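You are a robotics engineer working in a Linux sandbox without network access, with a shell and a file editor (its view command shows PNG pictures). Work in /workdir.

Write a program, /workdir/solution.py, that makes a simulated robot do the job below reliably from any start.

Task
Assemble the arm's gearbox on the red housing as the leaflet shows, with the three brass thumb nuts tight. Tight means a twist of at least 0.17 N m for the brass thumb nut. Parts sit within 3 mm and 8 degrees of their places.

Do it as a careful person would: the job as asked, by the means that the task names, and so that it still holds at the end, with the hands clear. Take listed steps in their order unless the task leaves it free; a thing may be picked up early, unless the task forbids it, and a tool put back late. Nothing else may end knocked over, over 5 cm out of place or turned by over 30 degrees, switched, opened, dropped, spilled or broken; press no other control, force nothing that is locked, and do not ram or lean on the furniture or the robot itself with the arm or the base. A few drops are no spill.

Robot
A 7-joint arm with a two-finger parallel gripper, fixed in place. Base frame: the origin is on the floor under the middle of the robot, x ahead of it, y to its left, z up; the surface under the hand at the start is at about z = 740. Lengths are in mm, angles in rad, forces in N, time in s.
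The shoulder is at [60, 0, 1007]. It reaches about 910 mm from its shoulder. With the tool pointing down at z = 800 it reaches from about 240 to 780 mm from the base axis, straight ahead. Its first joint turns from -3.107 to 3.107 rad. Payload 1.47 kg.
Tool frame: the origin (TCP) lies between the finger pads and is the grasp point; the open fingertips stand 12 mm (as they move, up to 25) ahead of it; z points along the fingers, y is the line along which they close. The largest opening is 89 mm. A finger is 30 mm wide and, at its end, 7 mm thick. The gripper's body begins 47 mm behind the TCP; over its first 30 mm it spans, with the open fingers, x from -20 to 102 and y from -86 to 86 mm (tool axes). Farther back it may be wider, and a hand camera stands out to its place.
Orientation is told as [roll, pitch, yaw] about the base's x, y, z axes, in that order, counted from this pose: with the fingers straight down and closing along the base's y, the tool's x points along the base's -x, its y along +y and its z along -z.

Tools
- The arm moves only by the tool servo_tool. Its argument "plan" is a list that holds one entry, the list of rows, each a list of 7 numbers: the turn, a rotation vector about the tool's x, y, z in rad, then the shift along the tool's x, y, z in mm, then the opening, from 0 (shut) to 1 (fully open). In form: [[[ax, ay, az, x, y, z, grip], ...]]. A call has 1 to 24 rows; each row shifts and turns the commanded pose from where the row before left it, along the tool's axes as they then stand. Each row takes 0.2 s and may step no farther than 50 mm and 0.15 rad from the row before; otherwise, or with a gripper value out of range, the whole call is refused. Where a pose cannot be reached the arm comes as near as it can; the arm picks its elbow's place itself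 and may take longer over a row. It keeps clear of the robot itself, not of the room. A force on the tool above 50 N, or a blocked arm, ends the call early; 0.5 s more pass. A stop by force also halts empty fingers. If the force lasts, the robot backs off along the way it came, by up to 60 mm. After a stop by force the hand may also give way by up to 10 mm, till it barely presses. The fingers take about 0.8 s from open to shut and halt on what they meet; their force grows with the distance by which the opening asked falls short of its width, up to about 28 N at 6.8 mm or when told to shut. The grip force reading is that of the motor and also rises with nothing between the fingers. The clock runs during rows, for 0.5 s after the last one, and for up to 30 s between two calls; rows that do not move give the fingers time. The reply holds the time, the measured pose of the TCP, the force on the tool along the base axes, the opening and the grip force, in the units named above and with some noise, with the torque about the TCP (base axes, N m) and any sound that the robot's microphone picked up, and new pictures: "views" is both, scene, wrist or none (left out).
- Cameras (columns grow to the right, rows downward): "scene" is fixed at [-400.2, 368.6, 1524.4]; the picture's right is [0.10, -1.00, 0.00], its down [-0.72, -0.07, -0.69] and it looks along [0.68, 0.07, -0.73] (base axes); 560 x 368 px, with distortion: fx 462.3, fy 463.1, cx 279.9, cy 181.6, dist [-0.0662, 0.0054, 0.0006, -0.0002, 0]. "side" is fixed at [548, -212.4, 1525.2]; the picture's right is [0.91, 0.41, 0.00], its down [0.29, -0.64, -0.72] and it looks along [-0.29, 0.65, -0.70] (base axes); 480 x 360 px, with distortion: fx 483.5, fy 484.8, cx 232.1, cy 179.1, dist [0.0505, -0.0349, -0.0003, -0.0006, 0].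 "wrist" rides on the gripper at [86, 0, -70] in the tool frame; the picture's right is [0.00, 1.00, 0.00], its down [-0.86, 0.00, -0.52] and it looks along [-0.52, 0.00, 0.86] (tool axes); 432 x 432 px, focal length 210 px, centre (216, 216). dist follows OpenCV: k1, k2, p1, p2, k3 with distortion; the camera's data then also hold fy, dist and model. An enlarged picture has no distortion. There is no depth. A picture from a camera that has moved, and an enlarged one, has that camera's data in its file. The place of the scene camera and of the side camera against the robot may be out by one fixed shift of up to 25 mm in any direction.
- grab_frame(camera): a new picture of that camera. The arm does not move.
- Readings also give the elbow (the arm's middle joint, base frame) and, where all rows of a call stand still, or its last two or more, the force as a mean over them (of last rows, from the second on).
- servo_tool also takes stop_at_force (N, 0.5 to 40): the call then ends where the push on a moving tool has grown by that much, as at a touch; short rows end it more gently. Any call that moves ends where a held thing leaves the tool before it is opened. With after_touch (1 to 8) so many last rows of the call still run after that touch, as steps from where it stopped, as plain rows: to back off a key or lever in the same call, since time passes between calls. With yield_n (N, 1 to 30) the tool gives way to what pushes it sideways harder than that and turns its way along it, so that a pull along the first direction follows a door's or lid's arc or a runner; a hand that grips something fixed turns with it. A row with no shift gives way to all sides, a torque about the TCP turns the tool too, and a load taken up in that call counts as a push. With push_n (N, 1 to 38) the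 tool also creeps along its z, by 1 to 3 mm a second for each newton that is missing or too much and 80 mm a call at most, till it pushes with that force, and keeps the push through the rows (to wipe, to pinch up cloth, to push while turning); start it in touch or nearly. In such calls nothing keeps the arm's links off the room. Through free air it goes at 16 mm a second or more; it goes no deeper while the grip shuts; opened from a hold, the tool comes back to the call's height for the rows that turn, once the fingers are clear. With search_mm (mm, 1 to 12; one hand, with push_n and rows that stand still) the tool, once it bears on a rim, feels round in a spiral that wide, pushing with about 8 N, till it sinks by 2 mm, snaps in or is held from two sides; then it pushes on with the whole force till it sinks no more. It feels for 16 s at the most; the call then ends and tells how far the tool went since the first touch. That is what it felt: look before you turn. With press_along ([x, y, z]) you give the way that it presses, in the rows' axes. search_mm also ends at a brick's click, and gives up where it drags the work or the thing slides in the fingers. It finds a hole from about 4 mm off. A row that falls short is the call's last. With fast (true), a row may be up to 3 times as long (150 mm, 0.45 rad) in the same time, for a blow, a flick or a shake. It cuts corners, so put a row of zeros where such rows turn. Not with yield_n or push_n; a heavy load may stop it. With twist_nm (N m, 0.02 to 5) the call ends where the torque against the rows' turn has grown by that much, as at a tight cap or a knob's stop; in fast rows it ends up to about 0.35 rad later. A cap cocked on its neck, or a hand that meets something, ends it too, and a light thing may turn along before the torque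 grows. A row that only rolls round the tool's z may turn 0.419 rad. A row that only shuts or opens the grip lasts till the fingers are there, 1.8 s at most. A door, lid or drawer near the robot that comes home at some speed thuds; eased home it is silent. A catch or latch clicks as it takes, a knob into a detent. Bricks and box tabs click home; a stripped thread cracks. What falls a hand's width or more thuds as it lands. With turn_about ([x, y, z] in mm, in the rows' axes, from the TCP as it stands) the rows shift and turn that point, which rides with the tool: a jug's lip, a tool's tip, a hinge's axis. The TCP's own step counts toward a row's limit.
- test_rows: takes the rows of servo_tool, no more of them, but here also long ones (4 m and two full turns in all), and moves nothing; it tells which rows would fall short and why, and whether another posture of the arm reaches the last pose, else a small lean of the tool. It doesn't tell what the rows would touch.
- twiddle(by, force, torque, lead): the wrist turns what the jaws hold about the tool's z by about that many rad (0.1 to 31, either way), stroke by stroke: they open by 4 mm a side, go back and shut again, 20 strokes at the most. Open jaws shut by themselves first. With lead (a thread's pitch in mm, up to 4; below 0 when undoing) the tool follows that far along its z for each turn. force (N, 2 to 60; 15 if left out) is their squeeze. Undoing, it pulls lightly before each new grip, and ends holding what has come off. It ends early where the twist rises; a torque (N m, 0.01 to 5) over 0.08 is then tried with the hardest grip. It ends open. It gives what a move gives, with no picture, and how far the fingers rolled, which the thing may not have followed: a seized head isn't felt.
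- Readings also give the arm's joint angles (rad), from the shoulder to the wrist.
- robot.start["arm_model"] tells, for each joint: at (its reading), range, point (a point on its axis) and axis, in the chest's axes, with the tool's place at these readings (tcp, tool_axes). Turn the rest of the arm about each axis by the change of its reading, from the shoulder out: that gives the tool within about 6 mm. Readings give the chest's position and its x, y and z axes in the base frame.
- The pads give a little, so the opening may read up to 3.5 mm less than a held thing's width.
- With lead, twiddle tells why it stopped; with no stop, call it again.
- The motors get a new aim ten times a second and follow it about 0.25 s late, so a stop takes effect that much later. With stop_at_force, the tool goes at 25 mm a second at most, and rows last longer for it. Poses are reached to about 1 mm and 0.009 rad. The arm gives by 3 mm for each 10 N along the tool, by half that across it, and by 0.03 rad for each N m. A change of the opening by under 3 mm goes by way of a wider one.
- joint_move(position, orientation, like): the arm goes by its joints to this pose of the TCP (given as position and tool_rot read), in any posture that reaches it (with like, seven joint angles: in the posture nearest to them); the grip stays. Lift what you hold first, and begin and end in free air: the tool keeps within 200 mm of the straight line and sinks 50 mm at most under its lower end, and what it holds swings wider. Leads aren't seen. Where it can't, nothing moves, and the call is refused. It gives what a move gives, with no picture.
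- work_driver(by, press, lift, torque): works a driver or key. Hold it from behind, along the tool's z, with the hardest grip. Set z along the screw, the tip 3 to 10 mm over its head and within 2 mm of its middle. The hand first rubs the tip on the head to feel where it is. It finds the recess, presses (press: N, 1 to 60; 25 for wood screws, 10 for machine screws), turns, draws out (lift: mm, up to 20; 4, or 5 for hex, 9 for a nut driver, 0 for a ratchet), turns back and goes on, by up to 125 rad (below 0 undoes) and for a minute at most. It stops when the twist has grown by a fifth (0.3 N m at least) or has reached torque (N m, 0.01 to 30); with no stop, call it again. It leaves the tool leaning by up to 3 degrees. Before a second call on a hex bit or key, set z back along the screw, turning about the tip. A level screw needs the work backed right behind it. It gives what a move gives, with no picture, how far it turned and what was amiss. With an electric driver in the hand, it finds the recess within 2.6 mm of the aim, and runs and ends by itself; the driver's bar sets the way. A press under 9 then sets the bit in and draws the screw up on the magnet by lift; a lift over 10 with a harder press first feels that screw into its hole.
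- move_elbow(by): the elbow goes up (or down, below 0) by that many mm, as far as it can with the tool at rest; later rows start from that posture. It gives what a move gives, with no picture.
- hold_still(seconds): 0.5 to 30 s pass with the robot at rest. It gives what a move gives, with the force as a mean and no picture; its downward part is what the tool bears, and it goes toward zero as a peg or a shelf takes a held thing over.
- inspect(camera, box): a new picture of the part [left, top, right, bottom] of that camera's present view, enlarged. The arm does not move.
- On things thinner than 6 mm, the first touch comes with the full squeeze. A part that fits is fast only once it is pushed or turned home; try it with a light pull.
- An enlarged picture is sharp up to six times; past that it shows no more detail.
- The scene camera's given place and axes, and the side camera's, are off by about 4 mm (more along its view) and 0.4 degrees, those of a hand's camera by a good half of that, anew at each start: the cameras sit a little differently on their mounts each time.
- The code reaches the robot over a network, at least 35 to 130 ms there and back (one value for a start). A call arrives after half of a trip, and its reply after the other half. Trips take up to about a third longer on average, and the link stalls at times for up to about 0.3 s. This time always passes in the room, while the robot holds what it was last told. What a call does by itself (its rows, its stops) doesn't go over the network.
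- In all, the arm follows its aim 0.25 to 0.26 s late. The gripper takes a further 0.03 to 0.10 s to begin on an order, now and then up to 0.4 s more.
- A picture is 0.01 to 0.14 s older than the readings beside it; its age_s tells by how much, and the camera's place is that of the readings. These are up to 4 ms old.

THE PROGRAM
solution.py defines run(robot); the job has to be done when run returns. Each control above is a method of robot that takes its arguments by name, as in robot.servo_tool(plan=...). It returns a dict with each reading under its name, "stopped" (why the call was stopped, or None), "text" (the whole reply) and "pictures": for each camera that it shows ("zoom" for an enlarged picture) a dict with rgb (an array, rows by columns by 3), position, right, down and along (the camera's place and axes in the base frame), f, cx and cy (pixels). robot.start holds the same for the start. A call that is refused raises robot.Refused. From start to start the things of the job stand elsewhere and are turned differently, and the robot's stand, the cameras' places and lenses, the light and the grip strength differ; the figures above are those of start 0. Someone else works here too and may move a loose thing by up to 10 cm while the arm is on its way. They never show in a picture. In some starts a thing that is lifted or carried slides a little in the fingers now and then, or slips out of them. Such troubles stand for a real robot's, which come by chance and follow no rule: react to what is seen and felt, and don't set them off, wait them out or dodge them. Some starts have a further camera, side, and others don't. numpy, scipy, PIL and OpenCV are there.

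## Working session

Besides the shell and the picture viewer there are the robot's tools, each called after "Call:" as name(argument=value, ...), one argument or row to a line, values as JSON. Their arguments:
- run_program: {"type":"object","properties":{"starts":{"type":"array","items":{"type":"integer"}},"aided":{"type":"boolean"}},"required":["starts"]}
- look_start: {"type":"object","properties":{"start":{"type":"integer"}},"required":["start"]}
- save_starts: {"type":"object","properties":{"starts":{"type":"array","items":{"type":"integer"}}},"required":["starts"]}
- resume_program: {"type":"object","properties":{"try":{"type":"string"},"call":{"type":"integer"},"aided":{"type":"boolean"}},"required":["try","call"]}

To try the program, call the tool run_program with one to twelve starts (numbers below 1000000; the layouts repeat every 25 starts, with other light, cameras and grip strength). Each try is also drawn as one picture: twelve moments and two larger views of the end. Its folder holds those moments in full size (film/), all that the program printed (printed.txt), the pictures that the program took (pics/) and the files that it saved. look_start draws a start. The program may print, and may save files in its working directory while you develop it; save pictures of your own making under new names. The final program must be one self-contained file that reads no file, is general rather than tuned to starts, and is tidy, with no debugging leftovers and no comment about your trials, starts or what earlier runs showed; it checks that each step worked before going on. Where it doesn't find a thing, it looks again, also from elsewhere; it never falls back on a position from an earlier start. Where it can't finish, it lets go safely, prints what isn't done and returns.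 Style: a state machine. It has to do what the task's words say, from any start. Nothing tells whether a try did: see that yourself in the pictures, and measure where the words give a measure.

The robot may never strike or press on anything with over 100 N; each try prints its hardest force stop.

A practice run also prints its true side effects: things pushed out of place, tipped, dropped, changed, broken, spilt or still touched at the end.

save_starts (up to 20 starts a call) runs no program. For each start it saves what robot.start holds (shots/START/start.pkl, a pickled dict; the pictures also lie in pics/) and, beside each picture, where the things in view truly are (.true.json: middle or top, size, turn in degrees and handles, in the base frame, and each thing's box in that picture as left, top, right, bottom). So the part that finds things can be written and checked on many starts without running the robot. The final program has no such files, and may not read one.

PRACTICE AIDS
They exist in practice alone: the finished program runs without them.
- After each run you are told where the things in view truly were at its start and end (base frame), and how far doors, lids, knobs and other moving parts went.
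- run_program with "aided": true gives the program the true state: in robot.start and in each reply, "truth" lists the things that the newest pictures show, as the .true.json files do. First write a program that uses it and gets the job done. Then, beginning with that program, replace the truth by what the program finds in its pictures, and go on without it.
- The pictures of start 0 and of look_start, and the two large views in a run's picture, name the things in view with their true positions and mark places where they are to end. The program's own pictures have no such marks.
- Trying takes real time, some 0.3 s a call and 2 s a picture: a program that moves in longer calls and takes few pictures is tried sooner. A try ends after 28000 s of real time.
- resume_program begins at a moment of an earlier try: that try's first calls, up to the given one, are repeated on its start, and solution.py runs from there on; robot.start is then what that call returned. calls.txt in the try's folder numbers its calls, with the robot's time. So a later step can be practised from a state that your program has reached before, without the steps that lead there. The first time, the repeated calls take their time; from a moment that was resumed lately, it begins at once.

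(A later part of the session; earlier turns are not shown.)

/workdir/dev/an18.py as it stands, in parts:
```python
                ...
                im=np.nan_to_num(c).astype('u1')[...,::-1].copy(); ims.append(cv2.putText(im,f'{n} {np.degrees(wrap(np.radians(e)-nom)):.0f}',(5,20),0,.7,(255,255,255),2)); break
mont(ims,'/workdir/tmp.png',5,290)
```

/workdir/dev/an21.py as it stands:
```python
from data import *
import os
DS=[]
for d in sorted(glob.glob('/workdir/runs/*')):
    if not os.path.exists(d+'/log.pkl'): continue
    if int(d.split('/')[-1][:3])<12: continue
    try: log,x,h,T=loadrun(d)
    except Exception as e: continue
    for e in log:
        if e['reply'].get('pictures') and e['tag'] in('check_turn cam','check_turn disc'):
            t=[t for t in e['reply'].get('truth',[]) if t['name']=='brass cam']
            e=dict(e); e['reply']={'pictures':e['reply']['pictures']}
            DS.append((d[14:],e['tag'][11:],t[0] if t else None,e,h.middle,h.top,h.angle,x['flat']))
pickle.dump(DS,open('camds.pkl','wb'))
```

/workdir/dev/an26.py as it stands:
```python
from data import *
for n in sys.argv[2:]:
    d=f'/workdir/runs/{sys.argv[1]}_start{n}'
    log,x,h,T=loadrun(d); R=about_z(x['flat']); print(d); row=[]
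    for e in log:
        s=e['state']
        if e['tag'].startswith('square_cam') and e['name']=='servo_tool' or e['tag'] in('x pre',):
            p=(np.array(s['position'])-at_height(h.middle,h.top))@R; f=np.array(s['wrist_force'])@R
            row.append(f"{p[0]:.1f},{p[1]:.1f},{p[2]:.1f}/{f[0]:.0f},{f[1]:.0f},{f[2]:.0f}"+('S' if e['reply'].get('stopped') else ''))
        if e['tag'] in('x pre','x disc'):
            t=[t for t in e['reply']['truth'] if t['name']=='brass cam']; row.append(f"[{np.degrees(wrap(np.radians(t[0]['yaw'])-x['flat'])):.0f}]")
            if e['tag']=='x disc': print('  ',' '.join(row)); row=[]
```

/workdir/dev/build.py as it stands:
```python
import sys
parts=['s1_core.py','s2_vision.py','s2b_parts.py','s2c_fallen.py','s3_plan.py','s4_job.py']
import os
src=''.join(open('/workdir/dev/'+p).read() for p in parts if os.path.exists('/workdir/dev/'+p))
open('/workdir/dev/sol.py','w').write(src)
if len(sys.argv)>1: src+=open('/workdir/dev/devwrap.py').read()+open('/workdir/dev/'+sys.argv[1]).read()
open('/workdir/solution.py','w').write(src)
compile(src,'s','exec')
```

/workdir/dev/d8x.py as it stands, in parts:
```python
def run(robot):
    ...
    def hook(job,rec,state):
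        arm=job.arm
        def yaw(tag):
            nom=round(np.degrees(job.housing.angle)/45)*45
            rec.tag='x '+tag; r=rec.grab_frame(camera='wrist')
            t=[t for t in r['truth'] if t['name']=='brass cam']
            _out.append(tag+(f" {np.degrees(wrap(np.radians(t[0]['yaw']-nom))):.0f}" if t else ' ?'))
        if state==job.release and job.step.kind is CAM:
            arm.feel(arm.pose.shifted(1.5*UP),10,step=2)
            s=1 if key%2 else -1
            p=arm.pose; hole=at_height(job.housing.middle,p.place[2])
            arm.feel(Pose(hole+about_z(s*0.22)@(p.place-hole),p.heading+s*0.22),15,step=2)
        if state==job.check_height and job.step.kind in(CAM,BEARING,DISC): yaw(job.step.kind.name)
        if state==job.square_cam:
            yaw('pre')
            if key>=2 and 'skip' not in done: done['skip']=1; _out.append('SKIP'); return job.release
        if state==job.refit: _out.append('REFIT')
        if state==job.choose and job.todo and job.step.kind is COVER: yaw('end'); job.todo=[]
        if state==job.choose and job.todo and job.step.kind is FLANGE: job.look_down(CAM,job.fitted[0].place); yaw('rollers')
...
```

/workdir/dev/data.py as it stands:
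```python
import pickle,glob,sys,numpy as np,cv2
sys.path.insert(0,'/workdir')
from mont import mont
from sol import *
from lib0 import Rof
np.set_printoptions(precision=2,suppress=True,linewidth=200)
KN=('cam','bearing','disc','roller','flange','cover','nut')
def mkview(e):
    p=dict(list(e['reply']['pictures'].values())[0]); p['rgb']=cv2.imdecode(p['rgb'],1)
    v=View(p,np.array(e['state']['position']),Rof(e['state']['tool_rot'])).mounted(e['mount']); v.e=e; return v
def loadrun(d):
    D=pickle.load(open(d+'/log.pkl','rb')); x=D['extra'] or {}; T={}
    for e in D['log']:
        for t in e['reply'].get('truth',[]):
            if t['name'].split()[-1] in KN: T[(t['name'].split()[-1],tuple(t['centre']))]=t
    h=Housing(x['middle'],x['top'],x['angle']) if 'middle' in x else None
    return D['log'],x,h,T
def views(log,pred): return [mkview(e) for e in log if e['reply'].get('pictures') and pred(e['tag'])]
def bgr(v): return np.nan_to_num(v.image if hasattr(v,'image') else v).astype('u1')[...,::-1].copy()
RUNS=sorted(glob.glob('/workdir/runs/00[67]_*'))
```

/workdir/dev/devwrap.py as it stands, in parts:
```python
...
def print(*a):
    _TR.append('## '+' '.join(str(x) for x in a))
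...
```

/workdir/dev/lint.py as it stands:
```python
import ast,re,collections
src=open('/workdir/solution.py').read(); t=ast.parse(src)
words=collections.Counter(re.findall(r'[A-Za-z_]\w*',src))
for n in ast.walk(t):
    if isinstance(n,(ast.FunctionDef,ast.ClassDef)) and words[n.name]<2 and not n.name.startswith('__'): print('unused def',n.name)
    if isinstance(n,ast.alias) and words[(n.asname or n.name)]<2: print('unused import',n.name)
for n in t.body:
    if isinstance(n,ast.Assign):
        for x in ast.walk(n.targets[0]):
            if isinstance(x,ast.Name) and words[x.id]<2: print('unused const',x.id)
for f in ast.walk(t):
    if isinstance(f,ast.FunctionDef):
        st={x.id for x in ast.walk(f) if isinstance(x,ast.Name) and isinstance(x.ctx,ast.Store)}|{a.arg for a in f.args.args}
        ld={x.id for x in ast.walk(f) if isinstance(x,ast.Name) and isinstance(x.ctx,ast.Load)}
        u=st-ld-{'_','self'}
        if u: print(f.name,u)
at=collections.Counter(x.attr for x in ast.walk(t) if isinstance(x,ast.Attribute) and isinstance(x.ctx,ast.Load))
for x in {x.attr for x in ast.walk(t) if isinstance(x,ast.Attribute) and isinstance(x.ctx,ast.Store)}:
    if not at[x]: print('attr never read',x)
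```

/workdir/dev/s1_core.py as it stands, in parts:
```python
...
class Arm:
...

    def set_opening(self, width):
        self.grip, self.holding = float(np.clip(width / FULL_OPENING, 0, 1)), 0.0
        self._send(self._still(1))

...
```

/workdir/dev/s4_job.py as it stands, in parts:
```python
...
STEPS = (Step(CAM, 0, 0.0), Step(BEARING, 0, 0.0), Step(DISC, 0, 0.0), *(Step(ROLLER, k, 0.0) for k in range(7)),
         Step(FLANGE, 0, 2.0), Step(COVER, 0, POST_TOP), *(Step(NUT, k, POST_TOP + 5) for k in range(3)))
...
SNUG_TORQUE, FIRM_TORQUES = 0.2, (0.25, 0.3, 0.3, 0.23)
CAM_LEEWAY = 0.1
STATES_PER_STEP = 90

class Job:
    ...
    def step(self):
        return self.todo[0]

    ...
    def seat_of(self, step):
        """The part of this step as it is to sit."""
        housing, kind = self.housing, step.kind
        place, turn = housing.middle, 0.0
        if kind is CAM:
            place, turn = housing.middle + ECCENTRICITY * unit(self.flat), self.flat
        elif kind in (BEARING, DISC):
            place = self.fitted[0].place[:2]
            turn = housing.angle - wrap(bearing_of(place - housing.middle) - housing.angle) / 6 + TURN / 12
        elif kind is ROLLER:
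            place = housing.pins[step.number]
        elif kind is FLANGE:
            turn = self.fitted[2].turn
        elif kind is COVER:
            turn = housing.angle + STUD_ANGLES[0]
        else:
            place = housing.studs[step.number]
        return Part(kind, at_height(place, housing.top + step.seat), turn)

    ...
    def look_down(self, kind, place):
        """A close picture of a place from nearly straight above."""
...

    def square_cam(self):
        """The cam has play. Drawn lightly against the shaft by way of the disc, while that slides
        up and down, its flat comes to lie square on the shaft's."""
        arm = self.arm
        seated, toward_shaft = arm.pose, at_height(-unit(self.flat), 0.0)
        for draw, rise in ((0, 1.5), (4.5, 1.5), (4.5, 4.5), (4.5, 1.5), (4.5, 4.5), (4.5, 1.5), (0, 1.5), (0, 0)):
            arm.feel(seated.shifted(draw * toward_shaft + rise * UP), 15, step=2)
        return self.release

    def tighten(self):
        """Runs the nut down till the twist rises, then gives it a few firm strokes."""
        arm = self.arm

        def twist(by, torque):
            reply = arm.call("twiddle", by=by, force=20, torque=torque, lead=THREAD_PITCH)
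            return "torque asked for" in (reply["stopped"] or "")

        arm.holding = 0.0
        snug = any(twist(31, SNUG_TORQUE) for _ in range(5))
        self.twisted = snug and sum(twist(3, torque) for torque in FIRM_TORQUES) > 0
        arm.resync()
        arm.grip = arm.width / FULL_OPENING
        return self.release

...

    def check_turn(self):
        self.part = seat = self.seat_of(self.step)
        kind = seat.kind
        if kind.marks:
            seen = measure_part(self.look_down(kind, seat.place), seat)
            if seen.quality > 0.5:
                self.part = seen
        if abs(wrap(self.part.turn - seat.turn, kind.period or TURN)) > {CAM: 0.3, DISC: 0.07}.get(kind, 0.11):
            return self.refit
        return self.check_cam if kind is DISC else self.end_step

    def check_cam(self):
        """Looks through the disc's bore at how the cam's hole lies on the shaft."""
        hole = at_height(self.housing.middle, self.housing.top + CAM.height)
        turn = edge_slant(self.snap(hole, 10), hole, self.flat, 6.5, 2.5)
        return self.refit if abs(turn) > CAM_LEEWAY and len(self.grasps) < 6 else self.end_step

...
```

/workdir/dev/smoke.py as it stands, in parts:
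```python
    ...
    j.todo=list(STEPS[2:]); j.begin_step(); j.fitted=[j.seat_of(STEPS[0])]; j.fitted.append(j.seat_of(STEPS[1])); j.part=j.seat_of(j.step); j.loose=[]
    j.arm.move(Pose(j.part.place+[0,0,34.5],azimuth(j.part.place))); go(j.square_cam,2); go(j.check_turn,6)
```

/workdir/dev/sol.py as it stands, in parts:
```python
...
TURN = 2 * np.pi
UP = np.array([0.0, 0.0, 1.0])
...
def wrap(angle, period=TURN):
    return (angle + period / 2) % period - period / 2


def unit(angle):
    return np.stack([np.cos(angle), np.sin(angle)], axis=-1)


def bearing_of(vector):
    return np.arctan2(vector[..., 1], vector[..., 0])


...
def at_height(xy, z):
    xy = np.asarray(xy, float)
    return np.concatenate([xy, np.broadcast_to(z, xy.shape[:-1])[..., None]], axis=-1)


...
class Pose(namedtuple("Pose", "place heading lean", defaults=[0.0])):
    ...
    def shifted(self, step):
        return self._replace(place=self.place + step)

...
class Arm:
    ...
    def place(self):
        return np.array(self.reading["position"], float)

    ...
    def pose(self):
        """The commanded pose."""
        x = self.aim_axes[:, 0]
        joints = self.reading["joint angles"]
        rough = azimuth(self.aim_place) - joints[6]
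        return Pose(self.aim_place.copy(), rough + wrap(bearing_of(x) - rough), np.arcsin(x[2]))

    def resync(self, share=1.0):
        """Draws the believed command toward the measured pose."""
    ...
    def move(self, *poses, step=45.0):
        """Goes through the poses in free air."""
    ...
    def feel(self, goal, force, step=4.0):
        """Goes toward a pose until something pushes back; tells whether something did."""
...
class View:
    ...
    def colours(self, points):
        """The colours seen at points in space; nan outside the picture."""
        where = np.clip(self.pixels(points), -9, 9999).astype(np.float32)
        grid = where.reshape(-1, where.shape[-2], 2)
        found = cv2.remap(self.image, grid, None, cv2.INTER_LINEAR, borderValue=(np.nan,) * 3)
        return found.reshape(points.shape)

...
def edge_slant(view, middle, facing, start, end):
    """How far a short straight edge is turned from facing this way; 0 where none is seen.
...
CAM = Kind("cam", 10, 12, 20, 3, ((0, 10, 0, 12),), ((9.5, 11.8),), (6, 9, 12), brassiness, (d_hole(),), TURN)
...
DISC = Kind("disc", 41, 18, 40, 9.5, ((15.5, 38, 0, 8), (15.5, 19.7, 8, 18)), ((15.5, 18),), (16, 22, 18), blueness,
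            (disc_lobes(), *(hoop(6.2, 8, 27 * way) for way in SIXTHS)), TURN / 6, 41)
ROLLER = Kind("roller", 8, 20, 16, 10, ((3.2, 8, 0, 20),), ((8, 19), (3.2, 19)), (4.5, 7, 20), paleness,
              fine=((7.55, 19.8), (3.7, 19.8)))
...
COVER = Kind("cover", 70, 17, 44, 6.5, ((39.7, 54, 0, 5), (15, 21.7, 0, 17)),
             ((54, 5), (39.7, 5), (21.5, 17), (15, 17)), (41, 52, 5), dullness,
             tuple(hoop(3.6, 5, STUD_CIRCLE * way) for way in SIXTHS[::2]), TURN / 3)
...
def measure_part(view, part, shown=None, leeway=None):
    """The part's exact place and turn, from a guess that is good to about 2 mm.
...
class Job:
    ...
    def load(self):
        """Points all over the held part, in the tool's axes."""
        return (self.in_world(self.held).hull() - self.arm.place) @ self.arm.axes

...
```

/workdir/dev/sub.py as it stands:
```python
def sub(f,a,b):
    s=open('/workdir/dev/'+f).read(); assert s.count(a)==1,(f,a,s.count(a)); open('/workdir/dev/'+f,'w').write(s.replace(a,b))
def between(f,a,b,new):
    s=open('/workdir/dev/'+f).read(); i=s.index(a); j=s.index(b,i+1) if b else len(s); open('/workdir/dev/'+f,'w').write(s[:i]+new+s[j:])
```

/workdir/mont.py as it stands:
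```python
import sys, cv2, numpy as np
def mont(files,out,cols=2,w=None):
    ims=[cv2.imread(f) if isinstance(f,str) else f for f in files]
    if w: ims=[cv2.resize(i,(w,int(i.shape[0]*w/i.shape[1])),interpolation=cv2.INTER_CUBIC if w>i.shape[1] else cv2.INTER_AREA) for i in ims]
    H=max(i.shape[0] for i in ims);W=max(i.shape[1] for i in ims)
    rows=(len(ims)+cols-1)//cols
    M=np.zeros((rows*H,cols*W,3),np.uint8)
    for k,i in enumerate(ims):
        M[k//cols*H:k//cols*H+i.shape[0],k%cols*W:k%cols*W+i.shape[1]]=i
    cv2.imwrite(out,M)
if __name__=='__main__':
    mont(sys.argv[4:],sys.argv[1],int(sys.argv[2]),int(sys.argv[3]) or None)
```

```bash
cd /workdir/dev; cat > edit26.py <<'E'
from sub import *
between('s4_job.py','    def square_cam(self):','    def tighten(self):','''    def square_cam(self):
        """The cam has play. Drawn lightly against the shaft by way of the disc, while that slides
        up and down, its flat comes to lie square on the shaft's."""
        arm, seat = self.arm, self.arm.place[2]
        for _ in range(5):
            if arm.place[2] < seat + 0.7:
                arm.feel(arm.pose.shifted(1.5 * UP), 15, step=2)
        arm.resync()
        centred = self.goal.shifted(self.seat_of(STEPS[0]).place - self.part.place).at(seat + 1.5)
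        drawn = centred.shifted(at_height(-CAM_DRAW * unit(self.flat), 0.0))
        arm.move(*[drawn, drawn.shifted(4 * UP)] * 4, drawn, centred, step=3)
        arm.feel(centred.at(seat - 1), 10, step=2)
        return self.release

''')
between('s4_job.py','    def check_turn(self):','    def check_cam(self):','''    def check_turn(self):
        self.part = seat = self.seat_of(self.step)
        kind = seat.kind
        if not kind.marks:
            return self.end_step
        seen = measure_part(self.look_down(kind, seat.place), seat)
        if seen.quality > 0.5:
            self.part = seen
        if kind is not CAM and abs(wrap(self.part.turn - seat.turn, kind.period)) > (0.07 if kind is DISC else 0.11):
            return self.refit
        return self.check_cam if kind in (CAM, DISC) else self.end_step

''')
sub('s4_job.py','''"""Looks through the disc's bore at how the cam's hole lies on the shaft."""''','''"""Looks at how the flat of the cam's hole lies to the shaft's."""''')
sub('s4_job.py','''CAM_LEEWAY = 0.1
''','''CAM_DRAW, CAM_LEEWAY = 5.5, 0.095   # how far the hand draws to square the cam, and the turn that may be left
''')
sub('s4_job.py','''            place = self.fitted[0].place[:2]
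            turn = housing.angle - wrap(bearing_of(place - housing.middle) - housing.angle) / 6 + TURN / 12
''','''            place, turn = self.fitted[0].place[:2], housing.angle - wrap(self.flat - housing.angle) / 6 + TURN / 12
''')
sub('d8x.py',"key>=2 and 'skip'","False and 'skip'")
sub('d8x.py',"        if state==job.refit:","        if state==job.check_cam and job.step.kind is CAM: return job.end_step\n        if state==job.refit:")
sub('d8x.py',"job.step.kind is COVER: yaw('end'); job.todo=[]","job.step.kind is ROLLER: job.todo=[]")
E
python3 edit26.py; python3 build.py; python3 lint.py; sed -i 's/j.arm.move(Pose(j.part.place+\[0,0,34.5\],azimuth(j.part.place)));/j.goal=Pose(j.part.place+[0,0,34.5],azimuth(j.part.place)); j.arm.move(j.goal);/' smoke.py; OMP_NUM_THREADS=1 python3 smoke.py 2>&1 | tail -14; cat dbase.py d8x.py > d8.py; python3 build.py d8.py
```

```text
survey choose locate grip carry check_hold insert release check_height check_turn check_cam end_step choose locate -> grip
begin_search search examine search examine -> search
search weigh_doubts take_up grip set_down begin_search -> search
recover put_down begin_search -> search
take_up take_hold_of_nut tighten release check_height! recover -> begin_search
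park -> None
make_room GiveUp the hand cannot get at the nut
measure_leaflet -> survey
Leaflet(foot=array([463.26, 691.02, 739.5 ]), facing=np.float64(0.659140577199278), quality=0.540007472038269) (array([463.26, 691.02, 739.5 ]), np.float64(0.659140577199278), 210.0)
5.503716912538904 5.493762706749136
square_cam release -> check_height
check_turn check_cam end_step choose begin_search search -> examine
square_cam release -> check_height
check_turn check_cam refit grip set_down choose -> locate
```

```bash
cd /workdir/dev; cat > edit27.py <<'E'
from sub import *
sub('s4_job.py','''        arm, seat = self.arm, self.arm.place[2]
        for _ in range(5):
            if arm.place[2] < seat + 0.7:
                arm.feel(arm.pose.shifted(1.5 * UP), 15, step=2)
        arm.resync()
''','''        arm, seat = self.arm, self.arm.place[2]
        arm.ease_off()
''')
sub('s1_core.py','''    def set_opening(self, width):''','''    def ease_off(self):
        """Lifts the hand till what it holds has just come off its seat."""
        seat = self.place[2]
        for _ in range(5):
            if self.place[2] < seat + 0.7:
                self.feel(self.pose.shifted(1.5 * UP), 15, step=2)
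        self.aim_place = at_height(self.aim_place[:2], self.place[2])

    def set_opening(self, width):''')
E
python3 edit27.py; python3 build.py; python3 lint.py; OMP_NUM_THREADS=1 python3 smoke.py 2>&1 | tail -4; python3 build.py d8.py
```

```text
square_cam release -> check_height
check_turn check_cam end_step choose begin_search search -> examine
square_cam release -> check_height
check_turn check_cam refit grip set_down choose -> locate
```

Call:
run_program(
  starts=[16,17,18,39,104,80,61,23],
  aided=true,
)

```text
start 16: the program ran to its end; ended at 174 s after 103 calls; force stops 0; side effects: none; picture: runs/027_start16/film.png
truly, at the start (base frame, mm): brass cam middle [301.0, 236.0, 746.0], turned 43.0 degrees; ball bearing middle [62.0, 495.0, 746.0], turned 113.0 degrees; lobed disc middle [418.0, 144.0, 749.0], turned 8.0 degrees; roller middle [475.0, 392.0, 750.0], turned 108.0 degrees; roller middle [301.0, 510.0, 750.0], turned -25.0 degrees; roller middle [215.0, 621.0, 750.0], turned 23.0 degrees; roller middle [181.0, 538.0, 750.0], turned 113.0 degrees; roller middle [226.0, 460.0, 750.0], turned 131.0 degrees; roller middle [323.0, 307.0, 750.0], turned 82.0 degrees; roller middle [149.0, 617.0, 750.0], turned -38.0 degrees; output flange middle [503.0, 49.0, 764.0], turned 138.0 degrees; spoked cover middle [639.0, 193.0, 748.0], turned -128.0 degrees; brass thumb nut middle [453.0, 449.0, 747.0], turned 41.0 degrees; brass thumb nut middle [238.0, 550.0, 747.0], turned -122.0 degrees; brass thumb nut middle [152.0, 451.0, 747.0], turned -166.0 degrees; leaflet middle [526.0, 618.0, 873.0], turned -46.0 degrees
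truly, at the end (base frame, mm): brass cam middle [375.0, 372.0, 804.0], turned -45.0 degrees; ball bearing middle [375.0, 371.0, 804.0], turned 78.0 degrees; lobed disc middle [376.0, 371.0, 807.0], turned -45.0 degrees; roller middle [475.0, 392.0, 750.0], turned 108.0 degrees; roller middle [301.0, 510.0, 750.0], turned -25.0 degrees; roller middle [215.0, 621.0, 750.0], turned 23.0 degrees; roller middle [181.0, 538.0, 750.0], turned 113.0 degrees; roller middle [226.0, 460.0, 750.0], turned 131.0 degrees; roller middle [323.0, 307.0, 750.0], turned 82.0 degrees; roller middle [149.0, 617.0, 750.0], turned -38.0 degrees; output flange middle [503.0, 49.0, 764.0], turned 138.0 degrees; spoked cover middle [639.0, 193.0, 748.0], turned -128.0 degrees; brass thumb nut middle [453.0, 449.0, 747.0], turned 41.0 degrees; brass thumb nut middle [238.0, 550.0, 747.0], turned -122.0 degrees; brass thumb nut middle [152.0, 451.0, 747.0], turned -166.0 degrees; leaflet middle [526.0, 618.0, 873.0], turned -46.0 degrees
truly, parts that move: teal mailer left inner wall turns from 90 (shut) to 0 (open) degrees: -0 at the start, -0 to -0 on the way, -0 at the end
cam -13 bearing -12 pre -12 disc 0

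start 17: the program ran to its end; ended at 199 s after 118 calls; force stops 0; side effects: none; picture: runs/027_start17/film.png
truly, at the start (base frame, mm): brass cam middle [401.0, -650.0, 746.0], turned -117.0 degrees; ball bearing middle [372.0, -402.0, 746.0], turned -87.0 degrees; lobed disc middle [13.0, -401.0, 749.0], turned -144.0 degrees; roller middle [310.0, -536.0, 750.0], turned -56.0 degrees; roller middle [342.0, -696.0, 750.0], turned 57.0 degrees; roller middle [166.0, -686.0, 750.0], turned -105.0 degrees; roller middle [114.0, -704.0, 750.0], turned 161.0 degrees; roller middle [197.0, -633.0, 750.0], turned -158.0 degrees; roller middle [213.0, -678.0, 750.0], turned 39.0 degrees; roller middle [350.0, -446.0, 750.0], turned 125.0 degrees; output flange middle [-109.0, -376.0, 764.0], turned 36.0 degrees; spoked cover middle [-52.0, -582.0, 748.0], turned -41.0 degrees; brass thumb nut middle [69.0, -583.0, 747.0], turned 127.0 degrees; brass thumb nut middle [102.0, -359.0, 747.0], turned 94.0 degrees; brass thumb nut middle [184.0, -416.0, 747.0], turned 45.0 degrees
truly, at the end (base frame, mm): brass cam middle [147.0, -528.0, 804.0], turned 179.0 degrees; ball bearing middle [147.0, -528.0, 804.0], turned -87.0 degrees; lobed disc middle [147.0, -528.0, 807.0], turned -59.0 degrees; roller middle [310.0, -536.0, 750.0], turned -56.0 degrees; roller middle [342.0, -696.0, 750.0], turned 57.0 degrees; roller middle [166.0, -686.0, 750.0], turned -105.0 degrees; roller middle [114.0, -704.0, 750.0], turned 161.0 degrees; roller middle [197.0, -633.0, 750.0], turned -158.0 degrees; roller middle [213.0, -678.0, 750.0], turned 39.0 degrees; roller middle [350.0, -446.0, 750.0], turned 125.0 degrees; output flange middle [-109.0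, -376.0, 764.0], turned 36.0 degrees; spoked cover middle [-52.0, -582.0, 748.0], turned -41.0 degrees; brass thumb nut middle [69.0, -583.0, 747.0], turned 127.0 degrees; brass thumb nut middle [102.0, -359.0, 747.0], turned 94.0 degrees; brass thumb nut middle [184.0, -416.0, 747.0], turned 45.0 degrees
truly, parts that move: teal mailer left inner wall turns from 90 (shut) to 0 (open) degrees: -0 at the start, -0 to -0 on the way, -0 at the end
cam -17 bearing -18 pre -15 disc -1

start 18: the program ran to its end; ended at 182 s after 108 calls; force stops 0; side effects: none; picture: runs/027_start18/film.png
truly, at the start (base frame, mm): brass cam middle [528.0, 139.0, 746.0], turned -77.0 degrees; ball bearing middle [445.0, 465.0, 746.0], turned 82.0 degrees; lobed disc middle [387.0, 90.0, 749.0], turned 14.0 degrees; roller middle [415.0, 401.0, 750.0], turned -116.0 degrees; roller middle [390.0, 437.0, 750.0], turned 107.0 degrees; roller middle [676.0, 285.0, 750.0], turned 67.0 degrees; roller middle [478.0, 322.0, 750.0], turned 8.0 degrees; roller middle [387.0, 267.0, 750.0], turned -47.0 degrees; roller middle [444.0, 511.0, 750.0], turned 170.0 degrees; roller middle [394.0, 497.0, 750.0], turned 3.0 degrees; output flange middle [645.0, 115.0, 764.0], turned -74.0 degrees; spoked cover middle [640.0, -60.0, 748.0], turned -129.0 degrees; brass thumb nut middle [580.0, 428.0, 747.0], turned 177.0 degrees; brass thumb nut middle [541.0, 358.0, 747.0], turned 146.0 degrees; brass thumb nut middle [609.0, 315.0, 747.0], turned -21.0 degrees
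truly, at the end (base frame, mm): brass cam middle [528.0, 248.0, 804.0], turned -91.0 degrees; ball bearing middle [528.0, 248.0, 804.0], turned 52.0 degrees; lobed disc middle [529.0, 248.0, 807.0], turned 30.0 degrees; roller middle [415.0, 401.0, 750.0], turned -116.0 degrees; roller middle [390.0, 437.0, 750.0], turned 107.0 degrees; roller middle [676.0, 285.0, 750.0], turned 67.0 degrees; roller middle [478.0, 322.0, 750.0], turned 8.0 degrees; roller middle [387.0, 267.0, 750.0], turned -47.0 degrees; roller middle [444.0, 511.0, 750.0], turned 170.0 degrees; roller middle [394.0, 497.0, 750.0], turned 3.0 degrees; output flange middle [645.0, 115.0, 764.0], turned -74.0 degrees; spoked cover middle [640.0, -60.0, 748.0], turned -129.0 degrees; brass thumb nut middle [580.0, 428.0, 747.0], turned 177.0 degrees; brass thumb nut middle [541.0, 358.0, 747.0], turned 146.0 degrees; brass thumb nut middle [609.0, 315.0, 747.0], turned -21.0 degrees
truly, parts that move: teal mailer left inner wall turns from 90 (shut) to 0 (open) degrees: -0 at the start, -0 to -0 on the way, -0 at the end
cam -13 bearing -11 pre -11 disc -1

start 39: the program ran to its end; ended at 214 s after 126 calls; force stops 0; side effects: none; picture: runs/027_start39/film.png
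truly, at the start (base frame, mm): brass cam middle [479.0, 238.0, 746.0], turned 4.0 degrees; ball bearing middle [249.0, 384.0, 746.0], turned 39.0 degrees; lobed disc middle [437.0, 144.0, 749.0], turned -125.0 degrees; roller middle [418.0, 252.0, 750.0], turned -177.0 degrees; roller middle [308.0, 426.0, 750.0], turned 114.0 degrees; roller middle [521.0, 215.0, 750.0], turned 20.0 degrees; roller middle [450.0, 430.0, 750.0], turned -6.0 degrees; roller middle [383.0, 274.0, 750.0], turned 35.0 degrees; roller middle [466.0, 598.0, 750.0], turned -95.0 degrees; roller middle [382.0, 460.0, 750.0], turned -76.0 degrees; output flange middle [570.0, 60.0, 764.0], turned 111.0 degrees; spoked cover middle [591.0, 274.0, 748.0], turned -48.0 degrees; brass thumb nut middle [536.0, 484.0, 747.0], turned -95.0 degrees; brass thumb nut middle [386.0, 603.0, 747.0], turned 4.0 degrees; brass thumb nut middle [196.0, 434.0, 747.0], turned -63.0 degrees
truly, at the end (base frame, mm): brass cam middle [481.0, 336.0, 804.0], turned -46.0 degrees; ball bearing middle [481.0, 336.0, 804.0], turned 15.0 degrees; lobed disc middle [482.0, 336.0, 807.0], turned -165.0 degrees; roller middle [418.0, 252.0, 750.0], turned -177.0 degrees; roller middle [308.0, 426.0, 750.0], turned 114.0 degrees; roller middle [521.0, 215.0, 750.0], turned 20.0 degrees; roller middle [450.0, 430.0, 750.0], turned -6.0 degrees; roller middle [383.0, 274.0, 750.0], turned 35.0 degrees; roller middle [466.0, 598.0, 750.0], turned -95.0 degrees; roller middle [382.0, 460.0, 750.0], turned -76.0 degrees; output flange middle [570.0, 60.0, 764.0], turned 111.0 degrees; spoked cover middle [591.0, 274.0, 748.0], turned -48.0 degrees; brass thumb nut middle [536.0, 484.0, 747.0], turned -95.0 degrees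; brass thumb nut middle [386.0, 603.0, 747.0], turned 4.0 degrees; brass thumb nut middle [196.0, 434.0, 747.0], turned -63.0 degrees
truly, parts that move: teal mailer left inner wall turns from 90 (shut) to 0 (open) degrees: -0 at the start, -0 to -0 on the way, -0 at the end
|grip cam: the fingers did not clos cam:t0.0,z6,d152 cam 6 bearing 6 pre 6 disc -1

start 104: the program ran to its end; ended at 169 s after 100 calls; force stops 0; side effects: none; picture: runs/027_start104/film.png
truly, at the start (base frame, mm): brass cam middle [145.0, 445.0, 746.0], turned -61.0 degrees; ball bearing middle [318.0, 389.0, 746.0], turned 8.0 degrees; lobed disc middle [194.0, 297.0, 749.0], turned 100.0 degrees; roller middle [348.0, 330.0, 750.0], turned 19.0 degrees; roller middle [111.0, 569.0, 750.0], turned -145.0 degrees; roller middle [102.0, 484.0, 750.0], turned 145.0 degrees; roller middle [283.0, 615.0, 750.0], turned -93.0 degrees; roller middle [175.0, 476.0, 750.0], turned -142.0 degrees; roller middle [229.0, 757.0, 750.0], turned -173.0 degrees; roller middle [90.0, 436.0, 750.0], turned -152.0 degrees; output flange middle [468.0, 269.0, 764.0], turned 140.0 degrees; spoked cover middle [434.0, 453.0, 748.0], turned -94.0 degrees; brass thumb nut middle [91.0, 655.0, 747.0], turned 37.0 degrees; brass thumb nut middle [226.0, 556.0, 747.0], turned 137.0 degrees; brass thumb nut middle [319.0, 553.0, 747.0], turned -65.0 degrees; leaflet middle [466.0, 739.0, 873.0], turned -39.0 degrees
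truly, at the end (base frame, mm): brass cam middle [270.0, 478.0, 804.0], turned -39.0 degrees; ball bearing middle [270.0, 478.0, 804.0], turned 116.0 degrees; lobed disc middle [270.0, 478.0, 807.0], turned 16.0 degrees; roller middle [348.0, 330.0, 750.0], turned 19.0 degrees; roller middle [111.0, 569.0, 750.0], turned -145.0 degrees; roller middle [102.0, 484.0, 750.0], turned 145.0 degrees; roller middle [283.0, 615.0, 750.0], turned -93.0 degrees; roller middle [175.0, 476.0, 750.0], turned -142.0 degrees; roller middle [229.0, 757.0, 750.0], turned -173.0 degrees; roller middle [90.0, 436.0, 750.0], turned -152.0 degrees; output flange middle [468.0, 269.0, 764.0], turned 140.0 degrees; spoked cover middle [434.0, 453.0, 748.0], turned -94.0 degrees; brass thumb nut middle [91.0, 655.0, 747.0], turned 37.0 degrees; brass thumb nut middle [226.0, 556.0, 747.0], turned 137.0 degrees; brass thumb nut middle [319.0, 553.0, 747.0], turned -65.0 degrees; leaflet middle [466.0, 739.0, 873.0], turned -39.0 degrees
truly, parts that move: teal mailer left inner wall turns from 90 (shut) to 0 (open) degrees: -0 at the start, -0 to -0 on the way, -0 at the end
cam 12 bearing 11 pre 11 disc 6

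start 80: the program ran to its end; ended at 317 s after 182 calls; force stops 0; side effects: none; picture: runs/027_start80/film.png
truly, at the start (base frame, mm): brass cam middle [528.0, 618.0, 746.0], turned -120.0 degrees; ball bearing middle [352.0, 764.0, 746.0], turned 115.0 degrees; lobed disc middle [358.0, 389.0, 749.0], turned -81.0 degrees; roller middle [596.0, 411.0, 750.0], turned 39.0 degrees; roller middle [275.0, 557.0, 750.0], turned -78.0 degrees; roller middle [266.0, 673.0, 750.0], turned -33.0 degrees; roller middle [560.0, 463.0, 750.0], turned -174.0 degrees; roller middle [388.0, 637.0, 750.0], turned 121.0 degrees; roller middle [288.0, 437.0, 750.0], turned -151.0 degrees; roller middle [365.0, 558.0, 750.0], turned -44.0 degrees; output flange middle [561.0, 264.0, 764.0], turned 48.0 degrees; spoked cover middle [675.0, 345.0, 748.0], turned -47.0 degrees; brass thumb nut middle [186.0, 574.0, 747.0], turned 131.0 degrees; brass thumb nut middle [235.0, 753.0, 747.0], turned 93.0 degrees; brass thumb nut middle [434.0, 748.0, 747.0], turned -57.0 degrees; folded club t-shirt middle [-17.0, 779.0, 771.0], turned -44.0 degrees
truly, at the end (base frame, mm): brass cam middle [447.0, 513.0, 804.0], turned -43.0 degrees; ball bearing middle [447.0, 512.0, 804.0], turned 129.0 degrees; lobed disc middle [446.0, 512.0, 807.0], turned -166.0 degrees; roller middle [596.0, 411.0, 750.0], turned 39.0 degrees; roller middle [275.0, 557.0, 750.0], turned -78.0 degrees; roller middle [266.0, 673.0, 750.0], turned -33.0 degrees; roller middle [560.0, 463.0, 750.0], turned -174.0 degrees; roller middle [388.0, 637.0, 750.0], turned 121.0 degrees; roller middle [288.0, 437.0, 750.0], turned -151.0 degrees; roller middle [365.0, 558.0, 750.0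], turned -44.0 degrees; output flange middle [561.0, 264.0, 764.0], turned 48.0 degrees; spoked cover middle [675.0, 345.0, 748.0], turned -47.0 degrees; brass thumb nut middle [186.0, 574.0, 747.0], turned 131.0 degrees; brass thumb nut middle [235.0, 753.0, 747.0], turned 93.0 degrees; brass thumb nut middle [434.0, 748.0, 747.0], turned -57.0 degrees; folded club t-shirt middle [-17.0, 779.0, 771.0], turned -44.0 degrees
truly, parts that move: teal mailer left inner wall turns from 90 (shut) to 0 (open) degrees: -0 at the start, -0 to -0 on the way, -0 at the end
cam 11 |set_down bearing: it slipped out of th bearing:t0.0,z6,d212 |locate bearing: moved w bearing:t0.0,z6,d303 bearing 11 pre 9 disc 2

start 61: the program ran to its end; ended at 181 s after 102 calls; force stops 0; side effects: none; picture: runs/027_start61/film.png
truly, at the start (base frame, mm): brass cam middle [496.0, 190.0, 746.0], turned 97.0 degrees; ball bearing middle [542.0, 107.0, 746.0], turned -87.0 degrees; lobed disc middle [309.0, -79.0, 749.0], turned -77.0 degrees; roller middle [464.0, 135.0, 750.0], turned 100.0 degrees; roller middle [321.0, 147.0, 750.0], turned 30.0 degrees; roller middle [539.0, 151.0, 750.0], turned -69.0 degrees; roller middle [368.0, 128.0, 750.0], turned -44.0 degrees; roller middle [307.0, 235.0, 750.0], turned -146.0 degrees; roller middle [230.0, 255.0, 750.0], turned 13.0 degrees; roller middle [488.0, 272.0, 750.0], turned 78.0 degrees; output flange middle [289.0, -269.0, 764.0], turned -30.0 degrees; spoked cover middle [473.0, -126.0, 748.0], turned -110.0 degrees; brass thumb nut middle [450.0, 181.0, 747.0], turned -41.0 degrees; brass thumb nut middle [351.0, 18.0, 747.0], turned -46.0 degrees; brass thumb nut middle [574.0, 248.0, 747.0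], turned -54.0 degrees
truly, at the end (base frame, mm): brass cam middle [428.0, 48.0, 804.0], turned -91.0 degrees; ball bearing middle [428.0, 48.0, 804.0], turned -135.0 degrees; lobed disc middle [428.0, 48.0, 807.0], turned -90.0 degrees; roller middle [464.0, 135.0, 750.0], turned 100.0 degrees; roller middle [321.0, 147.0, 750.0], turned 30.0 degrees; roller middle [539.0, 151.0, 750.0], turned -69.0 degrees; roller middle [368.0, 128.0, 750.0], turned -44.0 degrees; roller middle [307.0, 235.0, 750.0], turned -146.0 degrees; roller middle [230.0, 255.0, 750.0], turned 13.0 degrees; roller middle [488.0, 272.0, 750.0], turned 78.0 degrees; output flange middle [289.0, -269.0, 764.0], turned -30.0 degrees; spoked cover middle [473.0, -126.0, 748.0], turned -110.0 degrees; brass thumb nut middle [450.0, 181.0, 747.0], turned -41.0 degrees; brass thumb nut middle [351.0, 18.0, 747.0], turned -46.0 degrees; brass thumb nut middle [574.0, 248.0, 747.0], turned -54.0 degrees
truly, parts that move: teal mailer left inner wall turns from 90 (shut) to 0 (open) degrees: -0 at the start, -0 to -0 on the way, -0 at the end
cam -13 bearing -12 pre -11 disc -1

start 23: the program ran to its end; ended at 215 s after 119 calls; force stops 0; side effects: none; picture: runs/027_start23/film.png
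truly, at the start (base frame, mm): brass cam middle [282.0, 232.0, 746.0], turned -3.0 degrees; ball bearing middle [481.0, 388.0, 746.0], turned 108.0 degrees; lobed disc middle [523.0, -56.0, 749.0], turned 0.0 degrees; roller middle [448.0, 330.0, 750.0], turned -109.0 degrees; roller middle [611.0, 196.0, 750.0], turned 121.0 degrees; roller middle [703.0, 376.0, 750.0], turned -2.0 degrees; roller middle [554.0, 446.0, 750.0], turned 39.0 degrees; roller middle [319.0, 276.0, 750.0], turned -79.0 degrees; roller middle [492.0, 444.0, 750.0], turned 16.0 degrees; roller middle [436.0, 417.0, 750.0], turned -18.0 degrees; output flange middle [399.0, -88.0, 764.0], turned 105.0 degrees; spoked cover middle [353.0, 123.0, 748.0], turned 107.0 degrees; brass thumb nut middle [457.0, 497.0, 747.0], turned 71.0 degrees; brass thumb nut middle [403.0, 281.0, 747.0], turned 88.0 degrees; brass thumb nut middle [698.0, 478.0, 747.0], turned -67.0 degrees
truly, at the end (base frame, mm): brass cam middle [478.0, 198.0, 804.0], turned -90.0 degrees; ball bearing middle [478.0, 197.0, 804.0], turned 109.0 degrees; lobed disc middle [478.0, 197.0, 807.0], turned 30.0 degrees; roller middle [448.0, 330.0, 750.0], turned -109.0 degrees; roller middle [611.0, 196.0, 750.0], turned 121.0 degrees; roller middle [703.0, 376.0, 750.0], turned -2.0 degrees; roller middle [554.0, 446.0, 750.0], turned 39.0 degrees; roller middle [319.0, 276.0, 750.0], turned -79.0 degrees; roller middle [492.0, 444.0, 750.0], turned 16.0 degrees; roller middle [436.0, 417.0, 750.0], turned -18.0 degrees; output flange middle [399.0, -88.0, 764.0], turned 105.0 degrees; spoked cover middle [353.0, 123.0, 748.0], turned 107.0 degrees; brass thumb nut middle [457.0, 497.0, 747.0], turned 71.0 degrees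; brass thumb nut middle [403.0, 281.0, 747.0], turned 88.0 degrees; brass thumb nut middle [698.0, 478.0, 747.0], turned -67.0 degrees
truly, parts that move: teal mailer left inner wall turns from 90 (shut) to 0 (open) degrees: -0 at the start, -0 to -0 on the way, -0 at the end; teal mailer left front ear turns from 90 (shut) to 0 (open) degrees: -0 at the start, -0 to -0 on the way, -0 at the end; teal mailer left lid wing turns from 90 (shut) to 0 (open) degrees: 0 at the start, 0 to 0 on the way, 0 at the end
cam 12 bearing 10 pre 10 disc 0
```

```bash
cd /workdir/dev; python3 build.py; cat > an27.py <<'E'
from data import *
for d in sorted(glob.glob('/workdir/runs/02[67]_start*')):
    log,x,h,T=loadrun(d); out=[]
    for e in log:
        if e['reply'].get('pictures') and e['tag'] in('check_turn cam','check_cam cam','check_cam disc'):
            t=[t for t in e['reply']['truth'] if t['name']=='brass cam']
            a=edge_slant(mkview(e),at_height(h.middle,h.top+12),x['flat'],6.5,2.5)
            out.append(f"{e['tag'][-4:]} {np.degrees(wrap(np.radians(t[0]['yaw'])-x['flat'])):.0f}/{np.degrees(a):.1f}")
    print(d[-12:],' | '.join(out))
E
OMP_NUM_THREADS=1 python3 an27.py; OMP_NUM_THREADS=1 python3 an26.py 027 104 80 16 17; grep -n "==== locate disc" -A32 ../runs/027_start104/trace.txt | cut -c1-190
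```

```text
026_start104  cam 10/8.0 | disc -0/-0.1
/026_start16  cam -14/-14.0 | disc -11/-11.1 | disc -10/-10.1 | disc -8/-8.4 | disc -8/-8.0
/026_start17  cam -13/-14.1 | disc -1/-1.8
/026_start18  cam -14/-14.7 | disc -9/-9.2 | disc -1/-1.1
/026_start23  cam 12/7.9 | disc 11/7.8 | disc 3/2.6
/026_start39  cam 6/4.2 |  cam 10/6.3 |  cam 14/9.3 |  cam 10/7.2 | disc 6/4.3
/026_start61  cam -11/-11.1 | disc -2/-2.7
/026_start80  cam 13/8.1 | disc 9/6.3 | disc 5/3.5
027_start104  cam 12/8.1 | disc 6/3.1
/027_start16  cam -14/-13.2 | disc -1/-1.3
/027_start17  cam -17/-16.1 | disc -1/-0.8
/027_start18  cam -13/-12.7 | disc -1/-1.2
/027_start23  cam 12/9.8 | disc 0/-1.0
/027_start39  cam 6/5.3 | disc -1/-0.8
/027_start61  cam -13/-11.6 | disc -1/-1.2
/027_start80  cam 11/5.6 | disc 2/1.2
/workdir/runs/027_start104
   2.4,1.9,34.2/0,1,-0 [11] 2.9,1.1,35.1/-1,1,-1 [11] 1.4,0.6,38.6/5,0,-2 [7] 2.3,0.9,36.6/0,1,-1 [6] 3.4,0.9,34.7/0,1,1 [6] [6]
   [6]
/workdir/runs/027_start80
   2.3,1.6,33.9/1,-0,2 [9] 2.4,1.2,33.9/-0,1,3 [9] 3.7,1.3,34.1/-1,-1,1 [9] 2.5,0.7,35.5/-0,-1,-0 [9] 1.1,0.4,39.0/4,-2,-1 [-1] 3.1,1.0,35.2/0,-0,0 [2] 2.9,-0.7,34.2/-0,-0,-0 [2] [2]
   [2]
/workdir/runs/027_start16
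   3.9,0.2,34.5/1,-0,4 [-13] 4.1,-0.2,34.6/-1,1,3 [-13] 4.5,-0.7,34.7/0,-0,-0 [-13] 4.3,-0.6,36.6/-1,0,0 [-13] 1.9,0.1,38.7/6,-0,-2 [-2] 3.8,0.0,35.8/0,1,0 [-1] 3.9,0.7,34.5/1,-0,2 [-1] [-1]
   [-1]
/workdir/runs/027_start17
   3.5,-0.5,33.4/-1,-2,-1 [-15] 2.2,0.1,34.7/0,0,-0 [-14] 0.1,0.5,36.6/5,-1,-1 [-1] 2.6,0.1,34.8/1,0,0 [-1] 2.4,0.5,33.5/-1,1,2 [-1] [-1]
   [-1]
99:==== locate disc
100-74 121.4 servo 1  p[270.6, 479.4, 886.9] r[-0.002, -0.002, -1.984] F[0.0, 0.9, 0.4] T[-0.02, 0.01, 0.0] w56.1/0.1 j3=0.065 j7=0.014 mean force: [0.18, 0.24, -0.25]
101-75 124.0 servo 10  p[164.0, 221.6, 901.2] r[0.0, 0.002, -1.991] F[0.6, 0.9, -0.4] T[0.0, 0.02, 0.0] w56.1/0.0 j3=0.035 j7=-0.042 
102-76 125.0 servo 2  p[160.7, 225.6, 902.1] r[0.0, 0.0, -2.0] F[-0.1, -0.4, 0.7] T[-0.03, 0.02, 0.05] w56.1/0.1 j3=0.047 j7=-0.023 
103-77 inspect {'camera': 'wrist', 'box': [141, 14, 288, 161]} locate disc
104-==== grip disc
105-78 126.8 servo 5  p[193.3, 298.3, 882.6] r[0.0, 0.0, -2.0] F[-0.1, 0.7, -0.4] T[-0.03, 0.02, 0.01] w56.1/0.1 j3=0.068 j7=-0.017 
106-79 128.4 servo 5  p[192.1, 297.4, 803.8] r[0.0, 0.0, -2.0] F[0.0, -0.3, -0.8] T[-0.05, 0.02, 0.04] w56.1/0.2 j3=0.089 j7=-0.009 
107-80 inspect {'camera': 'wrist', 'box': [133, 143, 300, 310]} grip disc
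108-81 131.0 servo 10 {'stop_at_force': 8} p[193.7, 297.5, 774.1] r[0.0, 0.0, -2.0] F[-0.2, -0.4, 0.2] T[-0.01, 0.02, 0.02] w56.1/0.1 j3=0.093 j7=0.0 
109-82 132.2 servo 1  p[193.7, 297.5, 774.2] r[0.0, 0.0, -2.0] F[0.5, 0.3, 0.5] T[-0.02, -0.01, -0.02] w39.1/27.7 j3=0.093 j7=-0.002 mean force: [0.13, -0.02, 0.22]
110-83 133.7 servo 5  p[194.8, 297.2, 800.6] r[0.0, 0.0, -2.002] F[0.5, -0.5, -0.1] T[0.04, 0.01, 0.04] w39.1/27.8 j3=0.093 j7=-0.016 
111-==== carry disc
112-84 139.3 servo 24  p[251.0, 433.7, 878.0] r[0.005, 0.002, 2.805] F[0.0, -0.4, 0.2] T[0.0, 0.0, 0.01] w39.1/28.2 j3=0.171 j7=1.517 
113-85 141.2 servo 7  p[270.5, 478.2, 861.6] r[0.004, 0.002, 2.805] F[-0.5, 0.6, 0.3] T[-0.03, 0.03, 0.01] w39.1/27.3 j3=0.091 j7=1.52 
114-==== check_hold disc
115-86 inspect {'camera': 'wrist', 'box': [117, 163, 308, 354]} check_hold disc
116-==== insert disc
117-87 144.9 servo 13 {'stop_at_force': 10} p[270.3, 479.1, 832.3] r[0.002, 0.002, 2.805] F[0.9, 0.2, -0.2] T[0.03, -0.03, 0.01] w39.1/28.3 j3=0.091 j7=1.527 stopped in row 13: the force on 
118-==== square_cam disc
119-88 grab_frame {'camera': 'wrist'} x pre
120-89 146.2 servo 3 {'stop_at_force': 15} p[270.1, 478.1, 833.2] r[0.004, 0.002, 2.805] F[0.0, 1.1, -0.9] T[-0.02, -0.02, 0.0] w39.1/27.7 j3=0.091 j7=1.527 
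121-90 151.5 servo 24  p[268.7, 478.8, 836.7] r[0.007, 0.004, 2.794] F[4.1, -3.5, -1.9] T[-0.09, -0.12, -0.02] w39.1/27.4 j3=0.091 j7=1.543 
122-91 155.5 servo 17  p[269.5, 478.4, 834.7] r[0.0, -0.001, 2.801] F[0.4, 0.4, -0.7] T[0.02, 0.01, 0.01] w39.1/27.7 j3=0.094 j7=1.527 
123-92 156.9 servo 4 {'stop_at_force': 10} p[270.3, 477.7, 832.8] r[0.0, -0.003, 2.8] F[0.7, 0.6, 1.4] T[0.0, 0.02, -0.02] w39.1/28.0 j3=0.094 j7=1.525 
124-==== release disc
125-93 157.8 servo 1  p[269.9, 477.4, 832.4] r[0.0, -0.003, 2.8] F[0.1, 0.4, 0.3] T[-0.02, 0.02, 0.02] w48.6/0.1 j3=0.094 j7=1.525 mean force: [0.05, -0.06, 0.37]
126-94 159.6 servo 6  p[270.1, 478.1, 889.2] r[-0.002, -0.003, 2.8] F[0.3, -0.1, 0.0] T[0.02, 0.04, -0.03] w48.6/0.1 j3=0.103 j7=1.518 
127-==== check_height disc
128-95 grab_frame {'camera': 'wrist'} x disc
129-96 inspect {'camera': 'wrist', 'box': [142, 137, 284, 279]} x disc
130-==== check_turn disc
131-97 163.3 servo 15  p[238.2, 405.5, 901.7] r[0.002, -0.003, -1.985] F[0.4, -0.4, 0.7] T[0.02, -0.01, 0.03] w48.6/0.1 j3=0.218 j7=0.0 
```

```bash
cd /workdir/dev; sed -i "s/('check_turn cam','check_turn disc')/('check_turn cam','check_turn disc','check_cam cam','check_cam disc')/; s/e\['tag'\]\[11:\]/e['tag'][6:]/" an21.py; OMP_NUM_THREADS=1 python3 an21.py; cat > an22.py <<'E'
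from data import *
DS=pickle.load(open('camds.pkl','rb')); ims=[]
for name,tag,t,e,mid,top,ang,flat in DS:
    if not t or name[:3] not in('026','027') or tag=='turn disc': continue
    v=mkview(e); nom=np.radians(round(np.degrees(ang)/45)*45); y=np.degrees(wrap(np.radians(t['yaw'])-nom))
    if -10<y<3: continue
    u,w=np.meshgrid(np.arange(-5,9,.05),np.arange(-7,7,.05)); c=v.colours(at_height(mid+u[...,None]*unit(nom)+w[...,None]*unit(nom-TURN/4),top+12.))
    im=np.nan_to_num(c).astype('u1')[...,::-1].copy(); ims.append(cv2.putText(im,f"{name[-5:]} {y:.0f}",(5,20),0,.7,(255,0,255),2))
mont(ims[:24],'/workdir/tmp.png',6,260)
E
OMP_NUM_THREADS=1 python3 an22.py
```

```text
(no output)
```

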